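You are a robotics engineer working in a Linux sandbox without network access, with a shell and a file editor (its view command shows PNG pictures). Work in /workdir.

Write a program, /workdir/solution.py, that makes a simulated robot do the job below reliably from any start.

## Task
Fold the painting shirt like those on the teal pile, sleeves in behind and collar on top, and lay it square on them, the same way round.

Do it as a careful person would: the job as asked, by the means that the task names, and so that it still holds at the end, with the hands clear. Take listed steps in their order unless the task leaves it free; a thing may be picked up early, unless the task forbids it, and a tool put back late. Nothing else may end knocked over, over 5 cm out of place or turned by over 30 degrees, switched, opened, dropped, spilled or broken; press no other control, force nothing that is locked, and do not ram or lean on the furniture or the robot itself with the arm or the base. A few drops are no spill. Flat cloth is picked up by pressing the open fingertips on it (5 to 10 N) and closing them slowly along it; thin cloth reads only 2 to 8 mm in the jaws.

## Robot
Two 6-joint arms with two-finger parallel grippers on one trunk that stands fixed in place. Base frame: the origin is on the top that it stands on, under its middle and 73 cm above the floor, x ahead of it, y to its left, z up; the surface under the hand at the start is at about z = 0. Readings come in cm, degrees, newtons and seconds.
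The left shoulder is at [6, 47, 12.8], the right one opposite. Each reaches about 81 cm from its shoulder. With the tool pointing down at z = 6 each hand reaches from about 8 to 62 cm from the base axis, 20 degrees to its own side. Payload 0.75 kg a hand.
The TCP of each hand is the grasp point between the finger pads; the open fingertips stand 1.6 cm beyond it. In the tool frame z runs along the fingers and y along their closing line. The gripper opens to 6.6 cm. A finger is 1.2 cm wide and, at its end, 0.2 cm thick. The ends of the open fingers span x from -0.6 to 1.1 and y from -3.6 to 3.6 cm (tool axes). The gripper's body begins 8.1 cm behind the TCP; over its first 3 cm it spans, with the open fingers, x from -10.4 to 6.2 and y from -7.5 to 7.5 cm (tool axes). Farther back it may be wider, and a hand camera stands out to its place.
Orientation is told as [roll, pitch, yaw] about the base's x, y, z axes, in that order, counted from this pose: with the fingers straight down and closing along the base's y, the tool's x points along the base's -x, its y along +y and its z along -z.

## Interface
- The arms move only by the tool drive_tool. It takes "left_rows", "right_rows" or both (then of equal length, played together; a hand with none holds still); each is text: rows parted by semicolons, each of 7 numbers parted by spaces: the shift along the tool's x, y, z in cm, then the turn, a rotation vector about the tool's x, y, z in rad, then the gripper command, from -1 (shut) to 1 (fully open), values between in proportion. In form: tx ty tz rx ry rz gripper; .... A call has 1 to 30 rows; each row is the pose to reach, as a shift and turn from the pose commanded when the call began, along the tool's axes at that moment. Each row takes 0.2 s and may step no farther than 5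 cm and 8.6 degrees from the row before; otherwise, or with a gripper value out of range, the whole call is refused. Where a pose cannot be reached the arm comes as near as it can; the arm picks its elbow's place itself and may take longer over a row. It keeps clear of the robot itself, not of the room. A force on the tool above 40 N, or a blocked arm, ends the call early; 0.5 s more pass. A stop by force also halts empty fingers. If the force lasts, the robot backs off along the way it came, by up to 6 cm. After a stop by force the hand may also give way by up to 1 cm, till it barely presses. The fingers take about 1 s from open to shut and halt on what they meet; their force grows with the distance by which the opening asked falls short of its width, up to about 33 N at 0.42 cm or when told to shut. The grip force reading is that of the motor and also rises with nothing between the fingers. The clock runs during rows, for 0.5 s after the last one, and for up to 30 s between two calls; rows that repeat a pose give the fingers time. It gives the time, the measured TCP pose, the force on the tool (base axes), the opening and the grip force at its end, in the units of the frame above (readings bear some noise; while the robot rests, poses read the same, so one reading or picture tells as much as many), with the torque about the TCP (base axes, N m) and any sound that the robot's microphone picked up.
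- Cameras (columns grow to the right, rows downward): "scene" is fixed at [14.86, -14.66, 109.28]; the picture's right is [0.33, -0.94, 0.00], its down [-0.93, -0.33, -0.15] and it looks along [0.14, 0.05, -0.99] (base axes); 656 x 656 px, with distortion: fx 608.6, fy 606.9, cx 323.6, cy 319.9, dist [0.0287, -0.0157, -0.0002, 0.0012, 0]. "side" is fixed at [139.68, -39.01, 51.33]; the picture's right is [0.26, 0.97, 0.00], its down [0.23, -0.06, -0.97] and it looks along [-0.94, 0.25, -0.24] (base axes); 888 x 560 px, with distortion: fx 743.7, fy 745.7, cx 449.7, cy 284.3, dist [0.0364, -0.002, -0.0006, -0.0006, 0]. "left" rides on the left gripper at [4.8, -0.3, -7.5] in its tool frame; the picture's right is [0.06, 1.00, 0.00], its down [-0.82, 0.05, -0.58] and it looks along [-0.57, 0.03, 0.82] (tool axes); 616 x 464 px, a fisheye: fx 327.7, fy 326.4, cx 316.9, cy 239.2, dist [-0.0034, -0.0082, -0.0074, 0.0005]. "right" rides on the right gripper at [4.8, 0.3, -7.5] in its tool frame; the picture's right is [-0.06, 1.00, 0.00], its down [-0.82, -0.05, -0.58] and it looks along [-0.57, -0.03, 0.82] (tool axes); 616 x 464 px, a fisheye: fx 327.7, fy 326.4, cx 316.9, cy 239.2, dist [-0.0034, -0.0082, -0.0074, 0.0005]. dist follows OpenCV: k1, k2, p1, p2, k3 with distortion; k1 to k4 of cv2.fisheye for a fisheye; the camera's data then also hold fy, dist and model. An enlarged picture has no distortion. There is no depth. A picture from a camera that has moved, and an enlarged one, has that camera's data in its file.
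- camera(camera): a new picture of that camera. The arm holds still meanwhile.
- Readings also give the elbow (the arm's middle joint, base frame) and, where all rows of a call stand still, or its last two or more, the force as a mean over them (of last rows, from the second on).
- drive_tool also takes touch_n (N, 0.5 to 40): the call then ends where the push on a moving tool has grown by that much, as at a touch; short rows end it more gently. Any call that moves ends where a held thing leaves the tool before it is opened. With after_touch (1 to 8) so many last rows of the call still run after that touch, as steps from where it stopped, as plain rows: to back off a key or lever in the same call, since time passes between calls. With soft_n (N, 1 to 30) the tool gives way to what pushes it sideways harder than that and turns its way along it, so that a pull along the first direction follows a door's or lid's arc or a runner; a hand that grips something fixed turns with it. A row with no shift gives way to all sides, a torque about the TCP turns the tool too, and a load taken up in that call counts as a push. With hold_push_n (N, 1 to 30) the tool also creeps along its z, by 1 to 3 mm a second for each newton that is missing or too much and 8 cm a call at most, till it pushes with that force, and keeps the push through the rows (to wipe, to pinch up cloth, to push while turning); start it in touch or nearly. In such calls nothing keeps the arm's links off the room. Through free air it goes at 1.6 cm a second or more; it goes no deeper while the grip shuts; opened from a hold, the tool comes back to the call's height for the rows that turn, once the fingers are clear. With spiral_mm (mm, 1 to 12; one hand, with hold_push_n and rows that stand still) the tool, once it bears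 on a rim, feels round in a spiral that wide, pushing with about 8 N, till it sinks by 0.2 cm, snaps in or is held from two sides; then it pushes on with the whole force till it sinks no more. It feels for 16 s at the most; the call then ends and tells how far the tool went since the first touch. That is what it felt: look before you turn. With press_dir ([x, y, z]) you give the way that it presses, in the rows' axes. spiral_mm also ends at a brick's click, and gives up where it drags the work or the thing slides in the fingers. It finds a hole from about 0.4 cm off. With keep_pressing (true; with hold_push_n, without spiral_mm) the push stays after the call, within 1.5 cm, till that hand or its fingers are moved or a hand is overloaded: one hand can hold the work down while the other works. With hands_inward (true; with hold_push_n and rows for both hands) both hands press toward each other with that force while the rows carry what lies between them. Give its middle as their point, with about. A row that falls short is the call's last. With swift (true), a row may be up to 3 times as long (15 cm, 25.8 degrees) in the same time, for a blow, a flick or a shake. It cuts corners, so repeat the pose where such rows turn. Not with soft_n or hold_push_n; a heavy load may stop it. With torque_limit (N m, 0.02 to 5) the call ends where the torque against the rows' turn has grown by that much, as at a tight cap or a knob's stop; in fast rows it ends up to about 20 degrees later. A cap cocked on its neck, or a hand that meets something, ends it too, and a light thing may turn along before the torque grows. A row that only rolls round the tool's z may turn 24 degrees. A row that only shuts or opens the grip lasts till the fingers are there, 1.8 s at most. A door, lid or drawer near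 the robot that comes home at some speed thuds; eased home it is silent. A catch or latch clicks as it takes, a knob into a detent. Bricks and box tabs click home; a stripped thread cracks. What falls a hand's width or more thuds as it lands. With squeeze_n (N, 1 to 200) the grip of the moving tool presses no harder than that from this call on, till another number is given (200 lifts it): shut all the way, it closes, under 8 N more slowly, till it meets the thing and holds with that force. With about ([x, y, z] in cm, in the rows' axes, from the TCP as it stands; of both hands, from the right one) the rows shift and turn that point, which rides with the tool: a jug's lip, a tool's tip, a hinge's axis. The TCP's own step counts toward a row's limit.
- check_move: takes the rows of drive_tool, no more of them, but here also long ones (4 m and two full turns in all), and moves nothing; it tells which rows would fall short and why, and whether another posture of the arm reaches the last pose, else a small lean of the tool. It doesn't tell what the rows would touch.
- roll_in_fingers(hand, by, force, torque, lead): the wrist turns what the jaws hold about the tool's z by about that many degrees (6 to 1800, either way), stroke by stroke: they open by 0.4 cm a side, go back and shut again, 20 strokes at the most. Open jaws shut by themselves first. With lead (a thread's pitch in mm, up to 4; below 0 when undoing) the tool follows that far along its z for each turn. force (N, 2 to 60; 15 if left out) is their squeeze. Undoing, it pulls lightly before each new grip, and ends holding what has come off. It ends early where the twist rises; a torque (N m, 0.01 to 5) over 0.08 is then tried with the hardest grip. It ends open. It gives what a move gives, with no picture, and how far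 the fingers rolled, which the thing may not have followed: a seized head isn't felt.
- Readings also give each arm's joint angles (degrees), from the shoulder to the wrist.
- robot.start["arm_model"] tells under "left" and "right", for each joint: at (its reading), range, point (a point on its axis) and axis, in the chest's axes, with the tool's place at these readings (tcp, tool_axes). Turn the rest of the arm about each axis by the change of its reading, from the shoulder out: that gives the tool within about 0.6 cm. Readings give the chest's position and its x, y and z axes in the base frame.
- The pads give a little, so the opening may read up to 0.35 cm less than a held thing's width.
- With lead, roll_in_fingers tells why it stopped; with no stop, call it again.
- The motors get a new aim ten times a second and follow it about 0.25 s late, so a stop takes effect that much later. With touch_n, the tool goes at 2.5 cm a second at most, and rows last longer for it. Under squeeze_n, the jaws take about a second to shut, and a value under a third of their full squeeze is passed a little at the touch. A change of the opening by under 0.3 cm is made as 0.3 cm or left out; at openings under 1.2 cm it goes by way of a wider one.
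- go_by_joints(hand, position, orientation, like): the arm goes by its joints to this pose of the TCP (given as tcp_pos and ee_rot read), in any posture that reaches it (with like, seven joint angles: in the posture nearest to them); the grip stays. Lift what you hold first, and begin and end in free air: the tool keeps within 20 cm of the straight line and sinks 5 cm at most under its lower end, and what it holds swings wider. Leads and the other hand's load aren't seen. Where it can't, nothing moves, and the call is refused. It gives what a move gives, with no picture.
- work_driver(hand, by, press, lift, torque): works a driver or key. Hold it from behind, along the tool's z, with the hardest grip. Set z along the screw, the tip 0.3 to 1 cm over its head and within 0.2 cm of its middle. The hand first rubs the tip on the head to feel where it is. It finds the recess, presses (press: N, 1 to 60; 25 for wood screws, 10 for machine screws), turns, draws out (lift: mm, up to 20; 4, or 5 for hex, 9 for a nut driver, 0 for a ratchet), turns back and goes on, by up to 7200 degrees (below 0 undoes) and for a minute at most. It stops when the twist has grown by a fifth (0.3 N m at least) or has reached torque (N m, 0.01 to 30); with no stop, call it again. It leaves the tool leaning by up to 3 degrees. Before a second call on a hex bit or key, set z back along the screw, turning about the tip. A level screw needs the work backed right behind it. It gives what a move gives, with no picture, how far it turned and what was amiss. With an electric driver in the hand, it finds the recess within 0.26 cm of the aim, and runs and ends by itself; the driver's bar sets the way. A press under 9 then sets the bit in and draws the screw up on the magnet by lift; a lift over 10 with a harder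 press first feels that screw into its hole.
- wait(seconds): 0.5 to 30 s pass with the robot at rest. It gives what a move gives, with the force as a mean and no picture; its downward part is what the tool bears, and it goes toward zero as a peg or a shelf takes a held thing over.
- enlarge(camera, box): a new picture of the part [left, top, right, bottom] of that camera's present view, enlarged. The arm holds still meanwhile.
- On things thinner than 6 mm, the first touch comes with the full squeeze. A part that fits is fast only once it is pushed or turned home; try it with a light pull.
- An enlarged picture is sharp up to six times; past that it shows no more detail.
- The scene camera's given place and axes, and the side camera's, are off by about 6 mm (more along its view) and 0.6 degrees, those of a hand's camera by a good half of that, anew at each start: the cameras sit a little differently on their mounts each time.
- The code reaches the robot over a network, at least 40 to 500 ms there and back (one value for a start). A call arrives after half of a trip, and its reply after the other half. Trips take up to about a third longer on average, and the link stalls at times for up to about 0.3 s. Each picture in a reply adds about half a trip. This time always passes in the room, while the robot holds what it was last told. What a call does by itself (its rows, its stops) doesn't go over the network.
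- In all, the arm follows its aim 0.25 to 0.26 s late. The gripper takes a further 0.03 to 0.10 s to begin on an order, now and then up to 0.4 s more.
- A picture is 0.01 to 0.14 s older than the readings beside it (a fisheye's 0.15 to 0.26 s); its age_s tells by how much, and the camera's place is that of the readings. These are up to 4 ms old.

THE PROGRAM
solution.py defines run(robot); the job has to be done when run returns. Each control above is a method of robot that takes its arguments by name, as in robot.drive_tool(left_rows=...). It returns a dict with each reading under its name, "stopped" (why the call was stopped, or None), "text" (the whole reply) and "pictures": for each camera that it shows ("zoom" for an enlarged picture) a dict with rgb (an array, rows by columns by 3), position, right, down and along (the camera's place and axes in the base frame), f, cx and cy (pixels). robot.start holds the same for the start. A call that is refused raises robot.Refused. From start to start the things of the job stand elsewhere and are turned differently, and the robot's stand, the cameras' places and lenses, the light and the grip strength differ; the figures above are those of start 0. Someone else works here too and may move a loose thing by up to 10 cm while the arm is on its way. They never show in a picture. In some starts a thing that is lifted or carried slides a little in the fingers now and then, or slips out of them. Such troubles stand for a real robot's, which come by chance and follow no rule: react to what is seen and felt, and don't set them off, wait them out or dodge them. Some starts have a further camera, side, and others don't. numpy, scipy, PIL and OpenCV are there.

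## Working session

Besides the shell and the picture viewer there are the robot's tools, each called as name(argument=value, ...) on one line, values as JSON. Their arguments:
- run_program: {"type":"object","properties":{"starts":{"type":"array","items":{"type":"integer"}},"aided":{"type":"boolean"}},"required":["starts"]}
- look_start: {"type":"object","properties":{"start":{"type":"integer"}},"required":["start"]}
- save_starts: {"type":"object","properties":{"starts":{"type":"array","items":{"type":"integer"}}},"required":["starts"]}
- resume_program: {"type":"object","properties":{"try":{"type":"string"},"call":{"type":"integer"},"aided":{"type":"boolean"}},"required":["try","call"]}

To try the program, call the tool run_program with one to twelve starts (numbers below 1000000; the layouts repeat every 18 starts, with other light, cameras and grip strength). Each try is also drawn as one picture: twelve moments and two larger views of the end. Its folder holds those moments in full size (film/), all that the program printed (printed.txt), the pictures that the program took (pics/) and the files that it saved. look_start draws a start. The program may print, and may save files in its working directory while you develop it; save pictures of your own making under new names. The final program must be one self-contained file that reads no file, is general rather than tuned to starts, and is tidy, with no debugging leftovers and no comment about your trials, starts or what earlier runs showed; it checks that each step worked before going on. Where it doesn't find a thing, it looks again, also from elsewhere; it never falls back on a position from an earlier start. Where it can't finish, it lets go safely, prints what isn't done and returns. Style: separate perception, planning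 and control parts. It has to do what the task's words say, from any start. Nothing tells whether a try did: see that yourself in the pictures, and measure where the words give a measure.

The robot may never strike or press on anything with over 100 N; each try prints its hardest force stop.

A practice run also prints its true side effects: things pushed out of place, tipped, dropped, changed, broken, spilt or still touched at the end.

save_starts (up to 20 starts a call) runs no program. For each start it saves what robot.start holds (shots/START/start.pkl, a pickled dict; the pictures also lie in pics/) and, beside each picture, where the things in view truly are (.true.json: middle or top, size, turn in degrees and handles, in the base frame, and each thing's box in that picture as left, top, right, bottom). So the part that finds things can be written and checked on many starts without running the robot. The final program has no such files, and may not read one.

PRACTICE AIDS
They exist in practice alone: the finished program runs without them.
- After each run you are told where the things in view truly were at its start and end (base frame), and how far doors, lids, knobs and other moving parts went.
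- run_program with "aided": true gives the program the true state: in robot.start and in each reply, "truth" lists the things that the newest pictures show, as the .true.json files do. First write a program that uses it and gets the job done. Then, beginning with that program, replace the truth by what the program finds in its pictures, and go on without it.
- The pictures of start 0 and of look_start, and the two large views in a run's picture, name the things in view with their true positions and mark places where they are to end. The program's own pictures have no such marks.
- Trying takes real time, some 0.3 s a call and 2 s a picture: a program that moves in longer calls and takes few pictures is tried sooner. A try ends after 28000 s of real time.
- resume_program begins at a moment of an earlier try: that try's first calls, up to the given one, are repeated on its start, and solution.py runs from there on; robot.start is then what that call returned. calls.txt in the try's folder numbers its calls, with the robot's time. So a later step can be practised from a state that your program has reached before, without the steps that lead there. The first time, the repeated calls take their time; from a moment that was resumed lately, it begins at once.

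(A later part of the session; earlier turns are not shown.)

```bash
cd /workdir && cat dev/s5_job.py
```

```text
# ---------------------------------------------------------------------------
# Control: looking
# ---------------------------------------------------------------------------

class Eyes:
    """Takes top views with the scene camera, and with the hands' cameras where that one doesn't see."""

    SHOWN_TIPS = ({"left": (42.0, 16.0, 14.0), "right": (23.0, -5.0, 14.0)},
                  {"left": (23.0, 8.0, 14.0), "right": (44.0, -6.0, 14.0)})
    SEARCH = ((30.0, -20.0), (32.0, 45.0), (30.0, 15.0), (12.0, -15.0), (12.0, 18.0))

    def __init__(self, robot, arms):
        self.robot, self.arms = robot, arms
        self.error = np.zeros(6)

    def picture(self, camera):
        return self.robot.camera(camera=camera)["pictures"][camera]

    def calibrate(self):
        """Shows the scene camera the fingertips, to learn how it sits."""
        tips, pixels = [], []
        self.arms.set_jaws(HANDS, 0.0)
        for places in self.SHOWN_TIPS:
            for hand, tip in places.items():
                way = outward(hand, tip)
                self.arms.go(hand, hand_pose(hand, tip, bearing(way), 70.0 * way))
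            camera = self.picture("scene")
            for pose in map(self.arms.pose, HANDS):
                tip = pose.tip + 0.25 * pose.axes[:, 0]
                pixel = find_fingertip(camera, tip, pose.axes[:, 2])
                if pixel is not None:
                    tips.append(tip)
                    pixels.append(pixel)
            self.arms.park()
        if tips:
            self.error = mounting_error(camera, np.array(tips), np.array(pixels))
        self.arms.set_jaws(HANDS, FULL_OPENING)

    def glance(self, z):
        return TopView.of(adjusted(self.picture("scene"), self.error), z)

    def from_above(self, z):
        self.arms.park()
        return self.glance(z)

    def from_hand(self, view, target, z):
        """The view with its gaps around the target filled in by the nearer hand's camera."""
        hand = "left" if target[1] > 8.0 else "right"
        pose = viewing_pose(hand, target)
        if pose is None:
            return view
        self.arms.go(hand, pose)
        self.arms.set_jaws([hand], FULL_OPENING)
        camera = self.picture(hand)
        self.arms.park()
        return view.filled_in(TopView.of(matched(camera, view, z), z))

    def shirt(self, pile, z=0.5):
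        """A view that shows the whole shirt, and its mask."""
        view, search = self.from_above(z), iter(self.SEARCH)
        for _ in range(2):
            while view.shirt(pile) is None:
                target = next(search, None)
                if target is None:
                    raise Setback("the shirt is nowhere to be seen")
                view = self.from_hand(view, target, z)
            gap = view.cut_off(view.shirt(pile))
            if len(gap) < 12:
                break
            view = self.from_hand(view, gap.mean(axis=0), z)
        return view, view.shirt(pile)

    def aim_at(self, poses, mask, z):
        """Lets the cameras of the hands, which are close over the poses, tell where the cloth's edge is."""
        for hand, pose in poses.items():
            self.arms.register(hand, edge_shift(self.picture(hand), mask, pose.tip[:2], z))

    def stack(self, near=None, z=PILE_TOP):
        """The place of the topmost folded shirt, or None."""
        view = self.from_above(z)
        for target in ([] if near is None else [near.origin]) + [self.SEARCH[1], self.SEARCH[2], None]:
            place = find_stack(view, near)
            if target is None or (place is not None and whole_flower(view, place)):
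                return place
            view = self.from_hand(view, target if place is None else place.origin, z)


# ---------------------------------------------------------------------------
# The job
# ---------------------------------------------------------------------------

class Bench:
    """The arms, the eyes and what is known of the things, with the steps that all stages of the job share."""

    def __init__(self, robot):
        self.arms = Arms(robot)
        self.eyes = Eyes(robot, self.arms)
        self.pile = None
        self.laid = False
        self.patience = 1.0

    def get_ready(self):
        self.arms.park()
        self.eyes.calibrate()
        self.pile = self.eyes.stack()
        if self.pile is None:
            raise Setback("the pile is nowhere to be seen")

    def check(self, faults, what):
        name = max(faults, key=faults.get)
        if faults[name] > self.patience:
            raise Setback(f"{what} ({name})")

    def look(self, z=0.5):
        """A view and the shirt's mask in it; the pile is sought anew if it isn't where it was."""
        view, mask = self.eyes.shirt(self.pile, z)
        if pile_moved(view, self.pile):
            self.pile = self.eyes.stack(self.pile) or self.pile
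            view, mask = self.eyes.shirt(self.pile, z)
        return view, mask

    def packet(self):
        """The folded shirt on the table and its mask, provided that it is neat."""
        view, mask = self.look(1.5)
        packet = fit_packet(view, mask)
        if packet is None:
            raise Setback("the flower isn't on top")
        self.check(packet.faults, "the folded shirt isn't neat")
        return packet, mask

    def pinch(self, pinches, mask, z=0.3, least=0.15):
        """Takes hold, after a close look at the mask's edge if there is a mask."""
        poses = {hand: pinch.pose for hand, pinch in pinches.items()}
        self.arms.hover(poses, self.arms.LOOK_HEIGHT)
        if mask is not None:
            self.eyes.aim_at(poses, mask, z)
        return self.arms.pinch(pinches, least)

    def drag(self, plan, mask):
        hand, pinch, path = plan
        self.laid = False
        self.pinch({hand: pinch}, mask)
        self.arms.follow({hand: path})
        self.arms.release({hand: unit(path[-1].tip[:2] - path[-2].tip[:2])}, opening=4.0, rise=10.0)

    def retried(self, step, *arguments):
        """Does the step, anew if the cloth doesn't stay in the jaws."""
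        for _ in range(3):
            try:
                return step(*arguments)
            except Missed as miss:
                print(f"Once more: {miss}")
                self.let_go()
        raise Setback("the jaws don't hold the cloth")

    def let_go(self):
        """Sets down whatever is held and lifts the open hands."""
        for step in (self.set_down, self.lift_off):
            try:
                step()
            except Setback as setback:
                print(f"While letting go: {setback}")

    def set_down(self):
        """Lowers cloth that hangs from the hands, drawing it out on the table."""
        held = [hand for hand in HANDS if self.arms.holds(hand) and self.arms.pose(hand).tip[2] > 14.0]
        if len(held) == 1:
            self.lift_off([OTHER[held[0]]])
            self.arms.park([OTHER[held[0]]])
        if held:
            self.arms.follow(setting_down_paths({hand: self.arms.pose(hand) for hand in held}))

    def lift_off(self, hands=HANDS):
        self.arms.set_jaws(hands, 4.0, 2)
        low = [hand for hand in hands if self.arms.aim[hand].tip[2] < 13.0]
        if low:
            self.arms.move({hand: self.arms.aim[hand].shifted([0, 0, 9.0]) for hand in low}, step=2.5)


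class Spreader:
    """Gets the shirt to lie open and face down, with its collar toward the robot."""

    MOVES = 20
    MIDDLE = np.array([30.0, -3.0])

    def __init__(self, bench):
        self.bench, self.arms = bench, bench.arms
        self.tried = set()
        self.searches = 0

    def run(self):
        """Returns the open shirt's place."""
        setbacks = 0
        for _ in range(self.MOVES):
            sprawl = survey(*self.bench.look(), self.bench.laid)
            if sprawl.lengthwise and not sprawl.face_up and max(sprawl.faults.values()) < self.bench.patience:
                return sprawl.spread.place
            try:
                (self.reposition if setbacks % 3 == 2 else self.improve)(sprawl)
                setbacks = 0
            except Setback as setback:
                print(f"Spreading anew: {setback}")
                self.bench.let_go()
                setbacks += 1
        raise Setback("the shirt doesn't lie open")

    def improve(self, sprawl):
        if sprawl.neckline is None:
            self.seek_collar(sprawl.mask)
        elif sprawl.lengthwise and sprawl.face_up:
            self.turn_round(sprawl)
        elif not (sprawl.lengthwise and self.smooth(sprawl)):
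            self.lay_out(*shoulder_pinches(sprawl.neckline, sprawl.reaches), sprawl.mask)
            self.bench.laid = True

    def seek_collar(self, mask):
        """Drags the heap by a tip, or every third time shakes it out by two, to bring out the shoulders."""
        rounds, turn = divmod(self.searches, 3)
        self.searches += 1
        if turn < 2:
            self.bench.drag(draw_apart_plan(mask, rounds % 3), mask)
        else:
            self.lay_out(*tip_pinches(mask, rounds % 3), mask)

    def reposition(self, sprawl):
        """Takes the shirt to where the hands get a better hold of it."""
        if sprawl.lengthwise:
            self.arms.slide(slide_paths(sprawl.spread, Place(np.array([10.5, 0.0]), 0.0), ()))
        else:
            self.bench.drag(shift_plan(sprawl.mask, self.MIDDLE - GRID[sprawl.mask].mean(axis=0)), sprawl.mask)

    def smooth(self, sprawl):
        """Tries the next remedy for what lies on or under the body; returns whether there was one to try."""
        remedy = next((remedy for remedy in remedies(sprawl) if remedy not in self.tried), None)
        self.tried.add(remedy)
        if remedy == "brush":
            self.arms.stroke(brush_paths(sprawl.spread.place))
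        elif remedy == "collar":
            self.arms.slide(trailing_paths(sprawl.spread.place))
        elif remedy is not None:
            self.arms.slide(slide_paths(sprawl.spread, Place(np.array([7.0, -9.0 * SIDE[remedy]]), 0.0), ()))
        return remedy is not None

    def lift(self, pinches, holds, mask):
        """Hangs the shirt from both hands; returns the line along which there is room to lay it."""
        grips = self.bench.pinch(pinches, mask, least=0.205)
        self.bench.laid, self.tried = False, set()
        middle = laying_line(self.bench.pile)
        self.arms.follow({hand: [hand_pose(hand, at_height(grips[hand].tip, 8.0), grips[hand].yaw, grips[hand].lean)]
                          + path for hand, path in lay_paths(holds, middle, LIFT).items()})
        self.arms.check_grips(HANDS)
        return middle

    def lay_out(self, pinches, holds, mask):
        middle = self.lift(pinches, holds, mask)
        self.arms.follow(lay_paths(holds, middle, SWING + LANDING), step=3.0)
        self.arms.release({hand: [-3.0, 2.4 * SIDE[hand]] for hand in HANDS}, opening=2.6)

    def turn_round(self, sprawl):
        pinches, holds = shoulder_pinches(sprawl.neckline, sprawl.reaches)
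        self.lift(pinches, holds, sprawl.mask)
        self.arms.follow(half_turn_paths(holds), step=3.0)
        self.arms.release({hand: [0.0, -2.0] for hand in HANDS}, opening=2.6)


class Folder:
    """Folds the open shirt: one side in, the other side in, and the collar over to the hem."""

    def __init__(self, bench):
        self.bench, self.arms = bench, bench.arms

    def run(self, place):
        place = self.bench.retried(self.fold_side, place, "left", ())
        place = self.bench.retried(self.fold_side, place, "right", (1,))
        self.bench.retried(self.fold_in_half, place)

    def locate(self, heading, folded):
        spread = fit_shirt(*self.bench.look(), (heading - 12.0, heading + 12.0), folded)
        for side in folded:
            self.bench.check(side_fold_faults(spread, side), "the first side isn't folded well")
        return spread

    def held_place(self, goal, folded):
        """Where the shirt has got to in a pull; it trails the hands by the slack that its sleeve had."""
        view = self.bench.eyes.glance(0.5)
        mask = view.cloth & polygon_mask(goal.points([(-5.0, -30.0), (-5.0, 30.0), (50.0, 22.0), (50.0, -22.0)]))
        place = fit_shirt(view, mask & (outside(self.bench.pile, PILE_HALF, GRID) > 2.2), (goal.heading,), folded).place
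        return place if np.all(np.less(place.differs(goal), (7.0, 12.0))) else goal

    def fold_side(self, place, own, folded):
        """Folds the own hand's side in, given which sides are folded already; returns the shirt's new place."""
        spread, start, goal = self.locate(place.heading, folded), working_place(own, 9.0), folding_place(own)
        for _ in range(2):
            if max(np.linalg.norm(spread.place.point(ahead) - start.point(ahead)) for ahead in (0.0, HEM_GRIP)) > 3.0:
                self.arms.slide(slide_paths(spread, start, folded))
                spread = self.locate(start.heading, folded)
        grips = self.bench.pinch(side_pinches(spread, own), spread.mask, 0.5)
        paths = pull_paths(spread.place, goal, grips)
        self.arms.carry(paths, step=2.0)
        place = self.held_place(goal, folded)
        self.arms.carry(side_fold_paths(place, own, {hand: path[-1] for hand, path in paths.items()}), step=2.5)
        self.arms.release({own: [0.0, -2.0 * SIDE[own]] @ place.axes,
                           OTHER[own]: [0.0, -HEM_STROKE * SIDE[own]] @ place.axes})
        return place

    def fold_in_half(self, place):
        strip = fit_strip(Spread(place, self.bench.look()[1]))
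        self.bench.check(strip_faults(strip), "the sides aren't folded well")
        grips = self.bench.pinch(collar_pinches(strip), strip.mask, least=0.28)
        self.arms.carry(raising_paths(grips), step=2.5)
        raised = Spread(strip.place, self.bench.eyes.glance(0.5).cloth & grown(strip.mask, 2.0))
        drawn_back = np.clip(max(strip.length(), HEM[0] - 0.6) - raised.length(), 0.0, 0.7 * COLLAR_RAISE)
        self.arms.carry(half_fold_paths(strip, grips, drawn_back), step=2.5)
        self.arms.release({hand: 3.0 * direction(strip.place.heading + 0.7 * COLLAR_SLANT * SIDE[hand]) for hand in HANDS})


class Stacker:
    """Gets the folded shirt onto the pile, which only one hand reaches where it stands.

    The shirt would come apart if it hung from the hands. So it is turned round on the table, the pile is slid up
    to it, both hands draw it onto the pile, and the pile is slid back to its place.
    """

    def __init__(self, bench):
        self.bench, self.arms, self.eyes = bench, bench.arms, bench.eyes
        self.home = None
        self.on_pile = None

    def run(self):
        packet, mask = self.turn_packet()
        self.dock_pile(packet, mask)
        self.lay_on_pile()

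    def undo(self):
        """Takes the shirt off the pile and slides the pile back, as far as these have been moved."""
        if self.on_pile is not None:
            self.bench.retried(self.bench.drag, pull_off_plan(self.on_pile, self.bench.pile), None)
            self.on_pile = None
        self.return_pile()

    def turn_packet(self):
        for _ in range(4):
            packet, mask = self.bench.packet()
            if towed(packet):
                return packet, mask
            try:
                grip = self.bench.pinch({"right": tow_pinch(packet)}, mask, 1.5, 0.25)["right"]
                path, out = tow_path(packet, grip)
                self.bench.laid = False
                self.arms.arrive({"right": path}, step=2.5)
                self.arms.release_edge(["right"], out)
            except Setback as setback:
                print(f"Turning anew: {setback}")
                self.bench.let_go()
        raise Setback("the folded shirt can't be turned round")

    def push(self, push):
        """Pushes the lowest shirt of the pile, with the fingertips just clear of the table."""
        hand, path = push.path()
        table = self.arms.feel_table(hand, path[0])
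        if table is not None:
            path = [pose.shifted([0, 0, table + PUSH_CLEARANCE - PUSH_HEIGHT]) for pose in path]
        self.arms.hover({hand: path[0]}, 0.0)
        self.arms.follow({hand: path[1:]}, step=1.2)
        self.arms.move({hand: path[-1].shifted([0, 0, 11.0])})

    def slide_pile(self, goals, arrived, find, cloth=()):
        """Pushes the pile till it has arrived; find tells where it is, given where it should be."""
        bounds = np.maximum([DOCK_FARTHEST, 42.0], self.home.origin + 1.5)
        for _ in range(10):
            if arrived(self.bench.pile):
                return
            pushes = plan_pushes(self.bench.pile, goals, bounds, cloth)
            if pushes is None:
                raise Setback("there is no way to slide the pile")
            push = pushes[0].first_part()
            try:
                self.push(push)
                self.bench.pile = find(push.place()) or push.place()
            except Setback as setback:
                print(f"Pushing anew: {setback}")
                self.bench.let_go()
                self.bench.pile = find(push.place(0.5)) or self.bench.pile
        raise Setback("the pile doesn't go where it is pushed")

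    def dock_pile(self, packet, mask):
        self.bench.pile = self.eyes.stack(self.bench.pile) or self.bench.pile
        self.home = self.home or self.bench.pile
        self.slide_pile(dock_goals(packet), lambda pile: docked(pile, packet), self.eyes.stack, outline(mask)[::4])

    def lay_on_pile(self):
        """Draws the folded shirt onto the pile by the ends of its fold, and on till their edges meet."""
        for _ in range(4):
            packet, mask = (self.on_pile, None) if self.on_pile else self.bench.packet()
            pile = self.bench.pile
            try:
                grips = self.bench.pinch(corner_pinches(packet, pile), mask, 1.5, 0.25)
                self.arms.arrive(climb_paths(packet, grips, pile), step=2.0)
                self.arms.release_edge(HANDS, direction(pile.heading))
            except Setback as setback:
                print(f"Drawing anew: {setback}")
                self.bench.let_go()
            view, mask = self.eyes.shirt(None, PILE_TOP + 1.5)
            packet = followed(packet, view, pile)
            if packet is None:
                self.on_pile = Packet(pile, PILE_HALF, None, {})
                raise Setback("the shirt has come apart on the pile")
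            self.on_pile = packet if outside(pile, PILE_HALF, packet.place.point(packet.half[0])) < 3.0 else None
            if packet.off_edges(pile) < 2.0 * self.bench.patience:
                self.bench.check(stack_faults(view, mask), "the shirt doesn't lie neatly on the pile")
                return
        raise Setback("the shirt doesn't lie square on the pile")

    def whole_stack(self, near):
        return fit_box(self.eyes.shirt(None, PILE_TOP)[1], near.heading).place

    def return_pile(self):
        if self.home is not None:
            find = self.whole_stack if self.on_pile else self.eyes.stack
            self.bench.pile = find(self.bench.pile) or self.bench.pile
            self.slide_pile(goals_near(self.home), lambda place: np.all(np.less(place.differs(self.home), (3.0, 15.0))),
                            find, () if self.on_pile else outline(self.bench.look()[1])[::4])


def fold_and_stack(bench, attempts=6):
    bench.get_ready()
    stacker = Stacker(bench)
    for attempt in range(attempts):
        bench.patience = 1.0 + 0.05 * attempt
        try:
            stacker.undo()
            Folder(bench).run(Spreader(bench).run())
            stacker.run()
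            break
        except Setback as setback:
            print(f"This attempt has failed: {setback}")
            bench.let_go()
    else:
        print("Not done: the shirt doesn't lie neatly folded on its pile.")
    stacker.return_pile()
    bench.arms.park()


def run(robot):
    bench = Bench(robot)
    try:
        fold_and_stack(bench)
    except Setback as setback:
        print(f"Not done: {setback}.")
        bench.let_go()
```

```bash
cd /workdir && cat dev/dbg.py dev/exp.py dev/build.sh dev/ed.py dev/lg.sh dev/b.py dev/smoke.py dev/t8.py
```

```text
# ---- dev only
import time, json, traceback, pickle
_LIMIT=2700; _T0 = time.time(); _S={'n':0,'im':None,'cams':[],'truth':{}}
def LOG(*a):
    with open('log.txt','a') as f: f.write(' '.join(map(str,a))+'\n')
def F(v,n=1): return str(np.round(np.asarray(v,float),n).tolist()).replace(' ','')
def FD(d): return ' '.join('%s %.2f'%kv for kv in d.items())
def PL(p): return 'None' if p is None else F([*p.origin,p.heading])
def after(owner,name,fn,before=None):
    g=globals(); f=g[name] if owner is None else getattr(owner,name)
    def w(*a,**k):
        if before: before(*a,**k)
        r=f(*a,**k); fn(r,*a,**k); return r
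    if owner is None: g[name]=w
    else: setattr(owner,name,w)
def _drive(t,self,steps,**o):
    LOG('    drive #%d t%.1f n%d'%(_S['n'],self.reading['time'],len(next(iter(steps.values())))),o.get('hold_push_n',''),*['%s tip%s err%s F%s o%.2f'%(h[0],F(self.pose(h).tip),F(self.pose(h).position-s[-1][0].position),F(self.reading[h+'_contact_force'],0),self.opening(h)) for h,s in steps.items()],self.reading['stopped'] and (self.reading['stopped']+' '.join(F(self.reading[h+'_joint angles'],0) for h in HANDS)) or '',*[l for l in self.reading['text'].splitlines() if 'out of reach' in l])
after(Arms,'drive',_drive)
after(Arms,'go',lambda r,s,h,p: s.reading['stopped'] and LOG('  GO stopped',h,F(p.tip),s.reading['stopped']))
def _ortho(cam,z):
    px=project(cam,lifted(GRID,z)); im=cv2.remap(np.ascontiguousarray(cam['rgb'][...,::-1]),px[...,0].astype('f4'),px[...,1].astype('f4'),cv2.INTER_LINEAR); im[~in_picture(cam,px)]=0; return im
_of=TopView.of.__func__
def _of2(cls,cam,z):
    im=_ortho(cam,z)
    if cam.get('model')=='fisheye': g=_S['im'].sum(2)==0; _S['im'][g]=im[g]
    else: _S['im']=im; _S['name']='v%03d_%s.png'%(_S['n'],_S.get('step','')); _S['marks']=[]
    _save(); return _of(cls,cam,z)
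TopView.of=classmethod(_of2)
def _save():
    im=cv2.resize(_S['im'],None,fx=2,fy=2)
    for P,c in _S['marks']:
        q=((np.atleast_2d(P)-CORNER)/CELL*2+0.5)[:,::-1].round().astype(np.int32)
        cv2.polylines(im,[q],False,c,1) if len(q)>1 else cv2.circle(im,tuple(int(v) for v in q[0]),2,c,-1)
    cv2.imwrite(_S['name'],im[::-1,::-1])
def MARK(P,c=(0,0,255)):
    if _S['im'] is not None: _S['marks'].append((np.asarray(P,float),c)); _save()
def RECT(p,h,c=(0,0,255)): MARK(p.points(h*np.array([[1,1],[1,-1],[-1,-1],[-1,1],[1,1]])),c)
def TP(): return [F([*t['centre'][:2],t['yaw']-90]) for k,t in sorted(_S['truth'].items()) if 'folded' in k]
def TS():
    t=_S['truth'].get('teal painting shirt'); return '' if not t else 'true mid%s corners%s neck%s top%s open%s'%(F(t['centre']),F(t['own_corners']),F(t['neck']),t['top_z'],t['lies_open'])
after(None,'mounting_error',lambda r,c,t,p: LOG('calib',len(t),F(r,2),'raw',F(p-project(c,t)),'res',F(p-project(adjusted(c,r),t))))
after(None,'matched',lambda r,c,v,z: LOG('  wrist shift',F(r['position']-c['position']),'turn %.1f'%np.degrees(np.arccos(min(1,np.dot(unit(r['along']),unit(c['along'])))))))
after(Eyes,'stack',lambda r,*a,**k: (LOG('stack',PL(r),'true',TP()),r and RECT(r,PILE_HALF)))
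after(Eyes,'shirt',lambda r,*a,**k: LOG('look #%d area %.0f'%(_S['n'],area(r[1])),TS()))
after(None,'find_neckline',lambda r,*a,**k: LOG('neck',PL(r.place),'%.2f'%r.misfit))
def _shift(r,cam,mask,around,z):
    LOG('  shift',F(r,2)); st=np.arange(7,-7,-0.07); near=np.stack(np.meshgrid(st,st,indexing='ij'),-1); px=project(cam,lifted(around+near,z))
    im=cv2.remap(np.ascontiguousarray(cam['rgb'][...,::-1]),px[...,0].astype('f4'),px[...,1].astype('f4'),cv2.INTER_LINEAR); im[~in_picture(cam,px)]//=2
    for d,c in ((0*r,(255,0,0)),(r,(0,0,255))):
        m=(sample(mask,around+near-d)>0.5).astype('u1'); im[cv2.dilate(m,np.ones((2,2),'u1'))>m]=c
    cv2.imwrite('w%03d_%s.png'%(_S['n'],_S.get('step','')),im)
after(None,'edge_shift',_shift)
after(None,'open_faults',lambda r,v,s: LOG('OPEN',FD(r)))
after(None,'fit_shirt',lambda r,v,m,h,f=(): (LOG('FIT',PL(r.place),'cuffs',F([r.cuff(1),r.cuff(-1)])),MARK(r.place.points(WHOLE_SHIRT),(0,200,255))))
def _edges(s): return ' '.join(F([s.side(d,a) for a in (5,10,16,22,28,34,40)]) for d in (1,-1))
after(None,'side_fold_faults',lambda r,s,d: LOG('SIDE',FD(r),_edges(s)))
after(None,'strip_faults',lambda r,s: (LOG('STRIP',PL(s.place),FD(r),_edges(s)),MARK(s.place.points([(0,0),(42.9,0)]))))
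after(None,'fit_packet',lambda p,v,m: p and (LOG('PACKET',PL(p.place),F(2*p.half),'flower',F(p.place.local(p.flower.origin)),FD(p.faults)),RECT(p.place,p.half,(255,0,255))))
after(Arms,'feel_table',lambda r,s,h,p: LOG('  table',h,r and round(r,2),F(s.pose(h).tip),F(p.lean,0)))
after(None,'pile_moved',lambda r,v,p: r and LOG('PILE MOVED?'))
after(None,'find_spread',lambda r,*a: r and LOG('SPREAD',PL(r.place)))
after(None,'shoulder_pinches',lambda r,n,re: LOG('REACHES',re[1],re[-1]))
after(Folder,'held_place',lambda r,s,g,f: LOG('HELD',PL(r),'goal',PL(g),TS()))
_print=print
def print(*a): LOG('PRINT',*a); _print(*a)
after(None,'plan_pushes',lambda r,*a,**k: LOG('pushes',r and ' | '.join('%s w%d s%d l%.0f t%.0f c%.1f ->%s'%(p.pusher()[0][0]+str(int(p.pusher()[1])),wrapped(p.way-p.slant),p.slant,p.length,p.turn,p.contact,PL(p.place())) for p in r)))
after(Arms,'take_hold',lambda g,s,h,p,**k: LOG('  pinched','%s%s want%s lean%s o%.2f'%(h[0],F(g.tip),F(p.spot),F(p.pose.lean,0),s.opening(h))))
after(None,'fit_box',lambda r,m,g: (LOG('box',PL(r.place),F(2*r.half),'out %.1f'%r.sticking_out,TP()),RECT(r.place,r.half)))
after(Arms,'pinch',lambda *a,**k: None,lambda s,p,*a,**k: [MARK([q.spot,q.spot+q.out*q.opening],(255,0,0)) for q in p.values()])
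def _step(C,n):
    def b(s,*a,**k): _S['step']=n; LOG('==',n,'#%d t%.0f real %.0f'%(_S['n'],s.arms.reading['time'],time.time()-_T0))
    after(C,n,lambda *a,**k: None,b)
for _c,_ns in ((Bench,'let_go'),(Spreader,'run seek_collar reposition lay_out turn_round'),(Folder,'fold_side fold_in_half'),(Stacker,'turn_packet dock_pile lay_on_pile')):
    for _n in _ns.split(): _step(_c,_n)
def _mv(n):
    def b(s,*a,**k): _S['step']=n if _S.get('step')!='fold_side' else 'fold_side'; LOG('--',n,'#%d t%.0f'%(_S['n'],s.reading['time']))
    after(Arms,n,lambda *a,**k: None,b)
_mv('slide'); _mv('stroke')
after(None,'half_fold_paths',lambda r,s,g,d: LOG('DRAWN %.1f len %.1f'%(d,s.length()),TS()))
after(None,'remedies',lambda r,s: LOG('remedies',r,s.reaches))
after(None,'followed',lambda r,p,v,pile: r and (LOG('ONPILE',F([*pile.local(r.place.origin),wrapped(r.place.heading-pile.heading)]),'off %.1f'%r.off_edges(pile),REL(),TP()),RECT(r.place,r.half,(255,0,255)),RECT(pile,PILE_HALF)))
def REL():
    t=_S['truth'].get('teal painting shirt'); p=_S['truth'].get('folded teal shirtTrue')
    if not t or not p: return ''
    P=Place(np.array(p['centre'][:2]),p['yaw']-90); L=lambda q: F(P.local(np.array(q)[...,:2]))
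    return 'REL mid%s hem%s cuffs%s neck%s top%s'%(L(t['centre']),L(t['own_corners'][:2]),L(t['own_corners'][2:]),L(t['neck']),t['top_z'])
def _above(s,name):
    s.arms.park(); h='left' if s.pile.origin[1]>8 else 'right'; s.arms.go(h,viewing_pose(h,s.pile.origin)); s.arms.set_jaws([h],6.6); c=s.eyes.picture(h); s.arms.park(); 'side' in s.eyes.robot.start['pictures'] and s.eyes.picture('side')
    _S['im']=_ortho(c,6.0); _S['name']='v%03d_%s.png'%(_S['n'],name); _S['marks']=[]; _save(); LOG(name,REL())
def _ret(s):
    if s.home is not None: _S['step']='return_pile'; LOG('== return_pile #%d real %.0f'%(_S['n'],time.time()-_T0))
    if s.on_pile: _above(s.bench,'laid')
after(Stacker,'return_pile',lambda r,s: s.on_pile and LOG('FINAL',REL(),PL(s.bench.pile),'home',PL(s.home)),_ret)
class Spy:
    def __init__(s,r): s._r=r; s.start=r.start; s.Refused=r.Refused
    def __getattr__(s,k):
        f=getattr(s._r,k)
        def g(**kw):
            if time.time()-_T0>_LIMIT: raise KeyboardInterrupt
            r=f(**kw); _S['n']+=1
            for t in r.get('truth') or []: _S['truth'][t['name']+(str(t['centre'][2]>2) if 'folded' in t['name'] else '')]=t
            return r
        return g
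_run=run
def run(robot):
    robot=Spy(robot)
    try: experiment(robot) if 'experiment' in globals() else _run(robot)
    except BaseException as e:
        LOG(traceback.format_exc()); print('EXC',repr(e)[:200])
    LOG('END #%d real %.0f'%(_S['n'],time.time()-_T0))
_FP={0: [14.86, -14.66, 109.28], 1: [-0.96, -0.22, 110.61], 2: [11.9, 16.52, 116.32], 3: [-7.65, 8.43, 136.4], 4: [-2.18, 5.75, 107.18], 5: [-3.74, 10.3, 106.59], 6: [16.48, 12.44, 114.14], 7: [8.49, 17.46, 88.36], 8: [-5.85, 14.39, 105.68], 9: [-8.29, -11.41, 103.61], 10: [-0.38, 0.68, 113.34], 11: [6.02, 8.12, 89.16], 12: [-3.02, 6.51, 105.41], 13: [-4.51, 3.42, 109.61], 14: [-7.17, 11.01, 144.82], 15: [6.53, 20.49, 88.11], 16: [-4.22, 19.62, 105.92], 17: [14.99, -0.91, 113.63]}
def START(robot):
    p=np.array(robot.start['pictures']['scene']['position'])
    k=min(_FP,key=lambda k:np.linalg.norm(p-_FP[k])); return k if np.linalg.norm(p-_FP[k])<0.02 else -1
def experiment(robot):
    s=START(robot); g=globals()
    g['LAY_REACH']=[12.5,14.,15.5][s%3]
    g['COLLAR_RAISE']=[11.,3.][s%2]
    g['HALF_FOLD_LINE']=[24.4,25.2][(s//2)%2]
    def check(self,faults,what):
        n=max(faults,key=faults.get); LOG('CHECK',what,FD(faults))
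        if faults[n]>(1.0 if 'side' in what else 1.7): raise Setback(f"{what} ({n})")
    Bench.check=check
    LOG('VARIANT',s,LAY_REACH,COLLAR_RAISE,HALF_FOLD_LINE); _run(robot)
#!/bin/bash
# build.sh expfile : solution.py = parts + debug + experiment
cd /workdir; cat dev/s[0-9]_*.py dev/dbg.py $1 > solution.py; python3 -m py_compile solution.py && date
def sub(f,old,new,end=None):
    s=open(f).read()
    if end: old=s[s.index(old):s.index(end,s.index(old))]
    assert s.count(old)==1,(f,old,s.count(old))
    open(f,'w').write(s.replace(old,new))
def tail(f,start,new):
    s=open(f).read(); open(f,'w').write(s[:s.index(start)]+new)
S1,S2,S3,S4,S5,DBG=['/workdir/dev/%s.py'%n for n in('s1_head','s2_see','s3_control','s4_plan','s5_job','dbg')]
#!/bin/bash
# lg.sh RUN from-pattern starts...
r=$1; p=$2; shift; shift
for s in "$@"; do echo "### $s"; sed -n "/$p/,\$p" /workdir/runs/${r}_start$s/log.txt | grep -v "drive #\|calib\|wrist shift\|^look\|^  File\|^    \|^Traceback\|^$" | sed 's/ real [0-9]*//' | cut -c1-${W:-170}; done
"""b.py RUN pattern [index] [box]: montage of one top view per start of a batch -> dev/m1.png"""
import sys,glob,cv2,numpy as np,os,re
run,pat=sys.argv[1],sys.argv[2]; idx=int(sys.argv[3]) if len(sys.argv)>3 else -1
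x0,x1,y0,y1=[float(v) for v in os.environ.get('B','0,58,-34,42').split(',')]; k=float(os.environ.get('S',0.62)); C=int(os.environ.get('C',4))
only=os.environ.get('ONLY'); ims=[]
for d in sorted(glob.glob('/workdir/runs/%s_start*'%run),key=lambda d:int(re.findall(r'start(\d+)',d)[0])):
    s=re.findall(r'start(\d+)',d)[0]
    if only and s not in only.split(','): continue
    f=sorted(glob.glob(d+'/v*%s*.png'%pat))
    try: fs=f if idx==99 else [f[idx]]
    except IndexError: continue
    for f in fs:
        im=cv2.imread(f); H,W=im.shape[:2]
        im=im[int(H-(x1+8)*8):int(H-(x0+8)*8),int(W-(y1+50)*8):int(W-(y0+50)*8)]; im=cv2.resize(im,None,fx=k,fy=k,interpolation=cv2.INTER_AREA)
        cv2.putText(im,s+' '+os.path.basename(f)[:-4],(3,14),0,0.45,(255,255,255),2); cv2.putText(im,s+' '+os.path.basename(f)[:-4],(3,14),0,0.45,(0,0,0),1); ims.append(im)
while len(ims)%C: ims.append(0*ims[0])
cv2.imwrite('/workdir/dev/m1.png',np.vstack([np.hstack(ims[i:i+C]) for i in range(0,len(ims),C)]))
"""smoke.py [start]: runs solution.py against a kinematic mock that always shows the start pictures"""
import sys,os,pickle,runpy,numpy as np,copy
from scipy.spatial.transform import Rotation as R
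s=sys.argv[1] if len(sys.argv)>1 else '4'
os.makedirs('/tmp/smoke',exist_ok=True); os.chdir('/tmp/smoke'); os.system('rm -f /tmp/smoke/*')
D=np.diag([-1.,1,-1])
class Robot:
    class Refused(Exception): pass
    def __init__(s,st): s.start=st; s.st=copy.copy(st); s.n=0
    def _r(s):
        s.n+=1
        if s.n>int(os.environ.get('N',45)): raise KeyboardInterrupt
        s.st['time']=s.st.get('time',0)+1; s.st['stopped']=None; s.st['text']=''; return copy.copy(s.st)
    def camera(s,camera): return {'pictures':{camera:s.start['pictures'][camera]}}
    def wait(s,seconds): return s._r()
    def go_by_joints(s,hand,position,orientation,like=None):
        s.st[hand+'_tcp_pos']=np.array(position); s.st[hand+'_ee_rot']=np.array(orientation); return s._r()
    def drive_tool(s,**k):
        for h in('left','right'):
            if h+'_rows' in k:
                r=np.array([[float(v) for v in row.split()] for row in k[h+'_rows'].split(';')]); A=R.from_euler('xyz',s.st[h+'_ee_rot'],degrees=True).as_matrix()@D
                d=np.diff(np.vstack([np.zeros(7),r]),axis=0); assert np.linalg.norm(d[:,:3],axis=1).max()<=5 and len(r)<=30 and np.abs(r[:,6]).max()<=1
                s.st[h+'_tcp_pos']=s.st[h+'_tcp_pos']+A@r[-1,:3]; s.st[h+'_ee_rot']=R.from_matrix(A@R.from_rotvec(r[-1,3:6]).as_matrix()@D).as_euler('xyz',degrees=True); s.st[h+'_opening']=max((r[-1,6]+1)*3.3,0.35)
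        return s._r()
runpy.run_path('/workdir/solution.py')['run'](Robot(pickle.load(open(f'/workdir/shots/{s}/start.pkl','rb'))))
if os.path.exists('log.txt'): os.system("grep -v 'drive #' log.txt | cut -c1-150 | tail -%s"%os.environ.get('T',8))
"""runs the later stages against the mock robot with made-up views"""
import sys,os; sys.argv=['x','4']; os.environ['N']='4000'
src=open('/workdir/dev/smoke.py').read(); exec(src[:src.index("runpy.run_path")])
g={}; exec(open('/workdir/solution.py').read(),g); globals().update({k:v for k,v in g.items() if k not in('R','D','s')})
robot=Spy(Robot(pickle.load(open('/workdir/shots/4/start.pkl','rb')))); b=Bench(robot); b.get_ready()
def view(mask,flowers=()):
    pet=np.zeros(mask.shape)
    for f in flowers:
        L=f.local(GRID); r=np.hypot(L[...,0],L[...,1]); pet+=(r<4.8)*np.cos(4*np.arctan2(L[...,1],L[...,0]))
    return TopView(mask,np.ones_like(mask),pet,np.zeros(mask.shape))
def show(*seq):
    it=iter(seq); st={}
    def nxt(*a):
        st['v']=next(it,st.get('v')); return st['v'],st['v'].cloth
    b.look=nxt; b.eyes.shirt=nxt; b.eyes.glance=lambda z: st['v']
def P(x,y,h): return Place(np.array([x,y],float),h)
def whole(p,folded=()):
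    m=polygon_mask(p.points(WHOLE_SHIRT))
    for s in folded: m&=s*p.local(GRID)[...,1]<9.3
    return view(m)
def packet(p): return view(polygon_mask(p.points(PILE_HALF*[[1,1],[1,-1],[-1,-1],[-1,1]])),[Place(p.point(6.1),p.heading)])
def T(name,f):
    try: print(name,f())
    except Setback as e: print(name,'SETBACK',e)
show(whole(P(6,0,0))); sp=Spreader(b); T('spread',sp.run); sv=survey(*b.look(),True)
T('repos',lambda:sp.reposition(sv)); T('turn',lambda:sp.turn_round(sv)); T('lay',lambda:sp.improve(sv))
sv.reaches[1]=8; sv.faults['collar']=2
for i in range(4): T('smooth',lambda:sp.smooth(sv))
for i in range(3): T('seek',lambda:sp.seek_collar(sv.mask))
sv.spread=None; T('repos',lambda:sp.reposition(sv))
f=Folder(b); show(whole(P(6,0,0)),whole(P(5.8,-9,0))); T('side',lambda:f.fold_side(P(6,0,0),'left',()))
show(whole(P(5.8,-3,0),(1,)),whole(P(5.8,9,0),(1,))); T('side',lambda:f.fold_side(P(6,0,0),'right',(1,)))
show(whole(P(5.8,1,2),(1,-1))); T('half',lambda:f.fold_in_half(P(5.8,1,2)))
k=Stacker(b); pk=P(14.5,-13,28); show(packet(P(38,2,180)),packet(pk)); r=k.turn_packet(); print('towed')
b.eyes.stack=lambda near=None: near; T('dock',lambda:k.dock_pile(*r)); print(b.pile)
show(packet(pk),packet(b.pile)); T('climb',k.lay_on_pile); k.whole_stack=lambda near: near; T('undo',k.undo); print(b.pile,k.home)
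```

```bash
cd /workdir && W=230 dev/lg.sh 055 "== lay_on_pile" 0 6 9 3 | head -120; sed -n '/== lay_on_pile/,$p' runs/055_start6/log.txt | grep "drive" | head -20 | cut -c1-220
```

```text
### 0
== lay_on_pile #233 t470
box [15.0,-9.8,30.5] [21.7,18.9] out 0.9 ['[41.6,7.4,25.0]', '[41.8,6.9,25.0]']
PACKET [15.0,-9.8,30.5] [21.8,18.9] flower [4.9,-0.2] length 0.45 width 0.01 sticking out 0.62 hollow 0.49 fold 0.32 off the middle 0.10 ridges 0.67 creased flower 0.75
CHECK the folded shirt isn't neat length 0.45 width 0.01 sticking out 0.62 hollow 0.49 fold 0.32 off the middle 0.10 ridges 0.67 creased flower 0.75
  shift [-0.5,-0.25]
  shift [-0.0,-1.0]
  pinched l[18.5,0.6,1.0] want[18.5,0.9] lean[5.0,-25.0] o0.50
  pinched r[25.7,-11.2,0.4] want[25.5,-11.3] lean[-14.0,25.0] o0.64
ONPILE [1.1,0.0,0.1] off 1.7 REL mid[-2.9,0.0] hem[[-11.7,-3.1],[-11.0,7.4]] cuffs[[-7.7,4.8],[-0.8,0.4]] neck[-13.0,-1.3] top7.6 ['[42.3,7.8,25.0]', '[45.5,8.4,23.0]']
box [43.4,7.8,21.8] [24.3,19.4] out 1.0 ['[42.3,7.8,25.0]', '[45.5,8.4,23.0]']
PACKET [43.3,7.8,21.8] [24.4,19.4] flower [4.2,-0.0] length 0.64 width 0.22 sticking out 0.64 hollow 0.47 fold 1.21 off the middle 0.00 ridges 0.39 creased flower 0.84
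CHECK the shirt doesn't lie neatly on the pile sticking out 0.49 ridges 0.26 size 0.43 creased flower 0.84
== return_pile #252
laid REL mid[-2.9,0.0] hem[[-11.7,-3.1],[-11.0,7.4]] cuffs[[-7.7,4.8],[-0.8,0.4]] neck[-13.0,-1.3] top7.6
box [43.8,8.2,22.7] [24.7,19.7] out 1.1 ['[42.3,7.8,25.0]', '[45.5,8.4,23.0]']
pushes r28 w90 s0 l13 t-31 c3.1 ->[42.2,20.9,-8.5] | l6 w90 s10 l28 t23 c-2.9 ->[35.5,47.8,15.0]
  table right -0.07 [46.1,-5.2,10.1] [-11.0,26.0]
box [42.7,19.9,-18.5] [24.8,22.6] out 2.4 ['[40.9,18.2,0.0]', '[44.3,19.1,-14.0]']
pushes l6 w90 s16 l29 t33 c-4.3 ->[35.5,47.8,15.0]
  table left 0.27 [42.4,6.1,10.3] [2.0,6.0]
box [43.0,49.1,-5.0] [24.9,21.5] out 2.0 ['[41.5,47.5,9.0]', '[44.7,49.9,-2.0]']
pushes l6 w-180 s3 l9 t20 c-3.5 ->[34.0,47.8,15.0]
  table left -0.03 [58.2,51.1,9.9] [-6.0,1.0]
box [32.2,49.3,6.0] [24.8,21.5] out 2.0 ['[33.4,48.1,19.0]', '[33.5,50.6,7.0]']
FINAL REL mid[-3.8,1.9] hem[[-12.8,-0.7],[-11.1,9.5]] cuffs[[-8.3,6.9],[-1.7,2.0]] neck[-13.9,1.1] top7.5 [32.2,49.3,6.0] home [34.0,47.8,15.0]
END #301
### 6
== lay_on_pile #269 t502
box [15.3,-12.0,24.9] [22.2,18.8] out 0.9 ['[42.3,1.7,19.0]', '[43.4,1.8,18.0]']
PACKET [15.2,-12.1,24.9] [22.2,18.8] flower [4.7,0.7] length 0.28 width 0.03 sticking out 0.58 hollow 0.60 fold 0.48 off the middle 0.36 ridges 0.65 creased flower 0.73
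CHECK the folded shirt isn't neat length 0.28 width 0.03 sticking out 0.58 hollow 0.60 fold 0.48 off the middle 0.36 ridges 0.65 creased flower 0.73
  shift [-0.5,-0.5]
  shift [0.25,-0.25]
  pinched l[20.0,-2.1,1.0] want[20.0,-1.9] lean[5.0,-25.0] o0.51
  pinched r[25.7,-14.3,0.7] want[25.8,-14.5] lean[-12.0,26.0] o0.55
ONPILE [0.2,0.1,3.4] off 1.1 REL mid[-1.5,0.3] hem[[-6.8,-5.5],[-9.1,6.5]] cuffs[[-1.6,-0.0],[-7.2,1.9]] neck[-12.1,-0.1] top7.4 ['[43.0,1.9,18.0]', '[45.3,2.5,17.0]']
box [43.6,2.3,20.9] [23.4,19.1] out 0.5 ['[43.0,1.9,18.0]', '[45.3,2.5,17.0]']
PACKET [43.6,2.3,20.9] [23.5,19.1] flower [4.1,0.8] length 0.23 width 0.10 sticking out 0.31 hollow 0.55 fold 1.02 off the middle 0.39 ridges 0.35 creased flower 0.71
CHECK the shirt doesn't lie neatly on the pile sticking out 0.24 ridges 0.24 size 0.15 creased flower 0.71
== return_pile #300
laid REL mid[-1.5,0.3] hem[[-6.8,-5.5],[-9.1,6.5]] cuffs[[-1.6,-0.0],[-7.2,1.9]] neck[-12.1,-0.1] top7.4
box [44.0,2.2,20.5] [23.8,19.5] out 0.6 ['[43.0,1.9,18.0]', '[45.3,2.5,17.0]']
pushes r28 w90 s0 l19 t-23 c1.5 ->[41.0,20.8,-2.3] | l12 w90 s-2 l31 t12 c-0.1 ->[40.4,51.6,10.1]
  table right 0.25 [47.1,-10.2,10.4] [-10.0,26.0]
box [42.1,20.0,-3.3] [23.5,20.4] out 0.4 ['[41.5,19.0,-6.0]', '[43.6,19.1,-7.0]']
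pushes l6 w90 s2 l32 t13 c-1.0 ->[38.9,51.6,10.1]
  table left 0.04 [42.0,6.7,10.1] [0.0,6.0]
box [39.1,51.7,8.1] [23.5,21.4] out 0.4 ['[38.7,49.9,5.0]', '[41.0,51.0,4.0]']
FINAL REL mid[-1.7,1.4] hem[[-7.0,-4.5],[-9.4,7.6]] cuffs[[-1.7,1.0],[-7.3,3.0]] neck[-12.2,1.0] top7.4 [39.1,51.7,8.1] home [40.4,51.6,10.1]
END #331
### 9
== lay_on_pile #166 t320
box [16.1,-12.9,36.5] [22.7,19.5] out 1.0 ['[38.4,5.7,31.0]', '[39.3,5.4,32.0]']
PACKET [16.0,-13.0,36.5] [22.8,19.5] flower [4.0,-0.2] length 0.03 width 0.27 sticking out 0.66 hollow 0.59 fold 0.94 off the middle 0.09 ridges 1.26 creased flower 0.84
CHECK the folded shirt isn't neat length 0.03 width 0.27 sticking out 0.66 hollow 0.59 fold 0.94 off the middle 0.09 ridges 1.26 creased flower 0.84
  shift [-0.75,-0.0]
  shift [-0.25,0.25]
  pinched l[18.5,-1.4,1.3] want[18.5,-1.1] lean[5.0,-25.0] o0.53
  pinched r[27.3,-13.2,0.8] want[27.2,-13.3] lean[-16.0,22.0] o0.53
ONPILE [1.2,0.7,2.8] off 1.8 REL mid[-0.5,0.4] hem[[-7.5,-6.7],[-7.7,6.5]] cuffs[[-5.7,0.9],[-3.7,1.8]] neck[-11.9,-0.4] top7.5 ['[38.5,5.7,31.0]', '[40.8,6.3,32.0]']
box [39.4,5.5,35.6] [24.5,19.2] out 0.8 ['[38.5,5.7,31.0]', '[40.8,6.3,32.0]']
PACKET [39.3,5.5,35.6] [24.6,19.2] flower [5.3,-0.0] length 0.69 width 0.14 sticking out 0.52 hollow 0.61 fold 0.73 off the middle 0.00 ridges 0.86 creased flower 0.82
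CHECK the shirt doesn't lie neatly on the pile sticking out 0.40 ridges 0.58 size 0.46 creased flower 0.82
== return_pile #185
laid REL mid[-0.5,0.4] hem[[-7.5,-6.7],[-7.7,6.5]] cuffs[[-5.7,0.9],[-3.7,1.8]] neck[-11.9,-0.4] top7.5
box [40.1,5.7,35.8] [24.9,19.6] out 0.8 ['[38.5,5.7,31.0]', '[40.8,6.3,32.0]']
pushes r20 w90 s0 l13 t-31 c3.1 ->[35.7,17.8,4.6] | l12 w90 s2 l33 t-27 c0.6 ->[39.2,50.3,-22.6]
  table right 0.44 [45.1,-6.9,10.8] [-12.0,16.0]
box [36.4,17.3,3.6] [24.8,19.8] out 0.7 ['[34.4,16.5,1.0]', '[37.3,16.7,0.0]']
pushes l6 w90 s4 l33 t-26 c0.2 ->[39.2,50.3,-22.6]
  table left 0.27 [36.9,4.3,10.2] [-0.0,6.0]
box [37.0,30.4,-9.9] [24.3,21.5] out 0.4 ['[34.9,30.3,-13.0]', '[37.6,29.7,-15.0]']
pushes l20 w90 s10 l20 t-13 c-0.8 ->[39.2,50.3,-22.6]
  table left 0.25 [35.5,17.1,10.5] [3.0,20.0]
box [42.9,48.6,-27.6] [23.5,22.9] out 0.5 ['[40.6,48.3,-28.0]', '[42.9,47.8,-30.0]']
pushes l12 w-180 s0 l4 t5 c-1.7 ->[39.2,50.3,-22.6]
  table left -0.04 [57.3,43.0,9.7] [-11.0,6.0]
box [39.6,50.6,-28.6] [22.9,23.3] out 0.4 ['[38.9,49.2,-29.0]', '[39.5,50.0,-31.0]']
FINAL REL mid[-0.7,1.0] hem[[-7.6,-6.1],[-8.2,7.0]] cuffs[[-5.8,1.4],[-4.0,2.4]] neck[-12.1,-0.1] top7.4 [39.6,50.6,-28.6] home [39.2,50.3,-22.6]
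END #231
### 3
== lay_on_pile #268 t499
box [15.4,-13.4,36.1] [21.5,19.8] out 0.8 ['[39.2,5.5,37.0]', '[39.1,5.1,40.0]']
PACKET [15.4,-13.4,36.1] [21.5,19.8] flower [4.8,-0.0] length 0.58 width 0.36 sticking out 0.54 hollow 0.67 fold 0.28 off the middle 0.01 ridges 1.01 creased flower 0.76
CHECK the folded shirt isn't neat length 0.58 width 0.36 sticking out 0.54 hollow 0.67 fold 0.28 off the middle 0.01 ridges 1.01 creased flower 0.76
  shift [-0.75,1.0]
  shift [0.75,-0.0]
  pinched l[17.4,-1.9,0.4] want[17.3,-1.9] lean[5.0,-25.0] o0.00
  pinched r[26.4,-13.9,0.8] want[26.1,-14.3] lean[-16.0,23.0] o0.58
  pinched l[17.3,-1.8,0.7] want[17.3,-1.9] lean[-2.0,-26.0] o0.00
  pinched l[17.4,-2.6,0.4] want[17.3,-1.9] lean[11.0,-24.0] o0.48
ONPILE [2.2,-0.6,9.6] off 4.7 REL mid[-1.0,0.5] hem[[-11.0,-5.6],[-9.7,8.3]] cuffs[[-4.5,0.1],[1.0,-1.4]] neck[-11.7,-0.3] top7.6 ['[39.8,5.8,38.0]', '[41.4,6.8,41.0]']
PRINT Drawing anew: the right hand can't reach [51.2  7.6  1.6]
== let_go #301 t549
ONPILE [2.2,-0.6,9.6] off 4.7 REL mid[-1.0,0.5] hem[[-11.0,-5.6],[-9.7,8.3]] cuffs[[-4.5,0.1],[1.0,-1.4]] neck[-11.7,-0.3] top7.6 ['[39.8,5.8,38.0]', '[41.4,6.8,41.0]']
PRINT Drawing anew: the right hand can't reach [51.2  7.6  1.6]
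== let_go #303 t551
ONPILE [2.2,-0.6,9.6] off 4.6 REL mid[-1.0,0.5] hem[[-11.0,-5.6],[-9.7,8.3]] cuffs[[-4.5,0.1],[1.0,-1.4]] neck[-11.7,-0.3] top7.6 ['[39.8,5.8,38.0]', '[41.4,6.8,41.0]']
PRINT Drawing anew: the right hand can't reach [51.2  7.6  1.6]
== let_go #305 t552
ONPILE [2.2,-0.6,9.6] off 4.6 REL mid[-1.0,0.5] hem[[-11.0,-5.6],[-9.7,8.3]] cuffs[[-4.5,0.1],[1.0,-1.4]] neck[-11.7,-0.3] top7.6 ['[39.8,5.8,38.0]', '[41.4,6.8,41.0]']
PRINT This attempt has failed: the shirt doesn't lie square on the pile
== let_go #307 t553
  pinched r[42.1,-3.0,4.9] want[42.0,-2.9] lean[2.0,2.0] o0.48
KeyboardInterrupt
PRINT EXC KeyboardInterrupt()
END #316
    drive #272 t506.6 n1  r tip[16.7,-18.3,35.3] err[0.0,-0.1,-0.4] F[0.0,-3.0,-2.0] o6.59 
    drive #276 t512.2 n1  r tip[19.3,-28.9,35.0] err[0.1,-0.1,-0.3] F[-2.0,-3.0,-1.0] o6.59 
    drive #281 t521.3 n5  l tip[22.8,-1.2,4.2] err[0.3,0.2,-0.3] F[1.0,-1.0,3.0] o6.59 r tip[28.0,-13.6,4.6] err[-0.0,-0.1,0.1] F[2.0,-0.0,4.0] o6.59 
    drive #284 t523.2 n2  l tip[22.6,-1.2,2.8] err[0.2,0.2,-0.2] F[1.0,-1.0,3.0] o4.99 r tip[27.9,-13.5,3.0] err[-0.1,-0.0,0.0] F[1.0,2.0,4.0] o4.99 
    drive #285 t524.2 n1  l tip[22.4,-1.3,1.7] err[0.1,0.3,-0.1] F[1.0,-2.0,3.0] o4.99 r tip[27.9,-13.4,1.8] err[-0.2,-0.1,0.0] F[2.0,2.0,4.0] o4.99 
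    drive #286 t526.5 n8 8.0 l tip[22.5,-1.6,1.0] err[0.2,-0.0,-0.8] F[1.0,-0.0,12.0] o4.99 
    drive #287 t528.0 n4 8.0 l tip[20.7,-2.1,0.9] err[0.8,-0.1,-0.9] F[6.0,-5.0,11.0] o0.51 
    drive #288 t530.4 n8 8.0 r tip[28.0,-13.3,0.7] err[-0.1,0.1,-1.1] F[-1.0,-2.0,10.0] o5.03 
    drive #289 t531.9 n4 8.0 r tip[26.2,-14.2,0.7] err[0.4,0.2,-1.1] F[7.0,6.0,8.0] o0.55 
    drive #290 t536.9 n21  l tip[49.6,11.9,5.3] err[-0.0,-0.3,-0.1] F[-10.0,6.0,-0.0] o0.47 r tip[53.8,-0.4,5.3] err[-0.3,0.1,-0.2] F[-12.0,-9.0,0.0] o0.35 
    drive #291 t537.8 n1  l tip[49.5,12.1,5.2] err[-0.1,-0.4,-0.3] F[6.0,-6.0,3.0] o0.47 r tip[54.1,-0.4,5.4] err[-0.2,0.2,-0.1] F[-13.0,-10.0,1.0] o0.35 
    drive #292 t539.0 n2  l tip[50.9,12.8,5.1] err[-0.1,-0.2,-0.4] F[-10.0,6.0,-1.0] o3.00 r tip[55.8,0.3,5.4] err[0.0,0.4,-0.1] F[-16.0,-11.0,0.0] o3.04 
    drive #293 t541.1 n7  l tip[52.5,13.5,15.5] err[0.1,-0.1,1.0] F[-5.0,3.0,-3.0] o3.00 r tip[57.2,0.5,14.9] err[0.1,0.1,0.5] F[16.0,11.0,2.0] o3.04 
    drive #298 t548.9 n1  r tip[39.8,-22.6,35.6] err[0.1,-0.2,-0.6] F[-1.0,-2.0,0.0] o6.59 
    drive #302 t554.2 n1  r tip[29.6,-14.1,38.8] err[0.0,0.1,-0.4] F[-0.0,0.0,4.0] o6.59 
    drive #308 t560.1 n1  r tip[40.3,-22.8,35.5] err[0.0,-0.1,-0.7] F[-4.0,-3.0,-2.0] o6.59 
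    drive #312 t566.6 n5  r tip[47.2,-10.9,1.5] err[0.0,-0.1,-0.3] F[3.0,1.0,2.0] o6.59 
    drive #313 t569.2 n9 3.0 r tip[47.2,-10.9,0.2] err[0.0,-0.1,-1.6] F[-0.0,-3.0,9.0] o6.59 
    drive #314 t570.5 n3  r tip[47.1,-10.2,10.4] err[0.0,0.6,-1.4] F[-0.0,-1.0,-4.0] o6.59 
    drive #316 t573.2 n5  r tip[47.0,-10.8,0.7] err[-0.1,-0.1,-0.0] F[3.0,1.0,2.0] o6.59 
```

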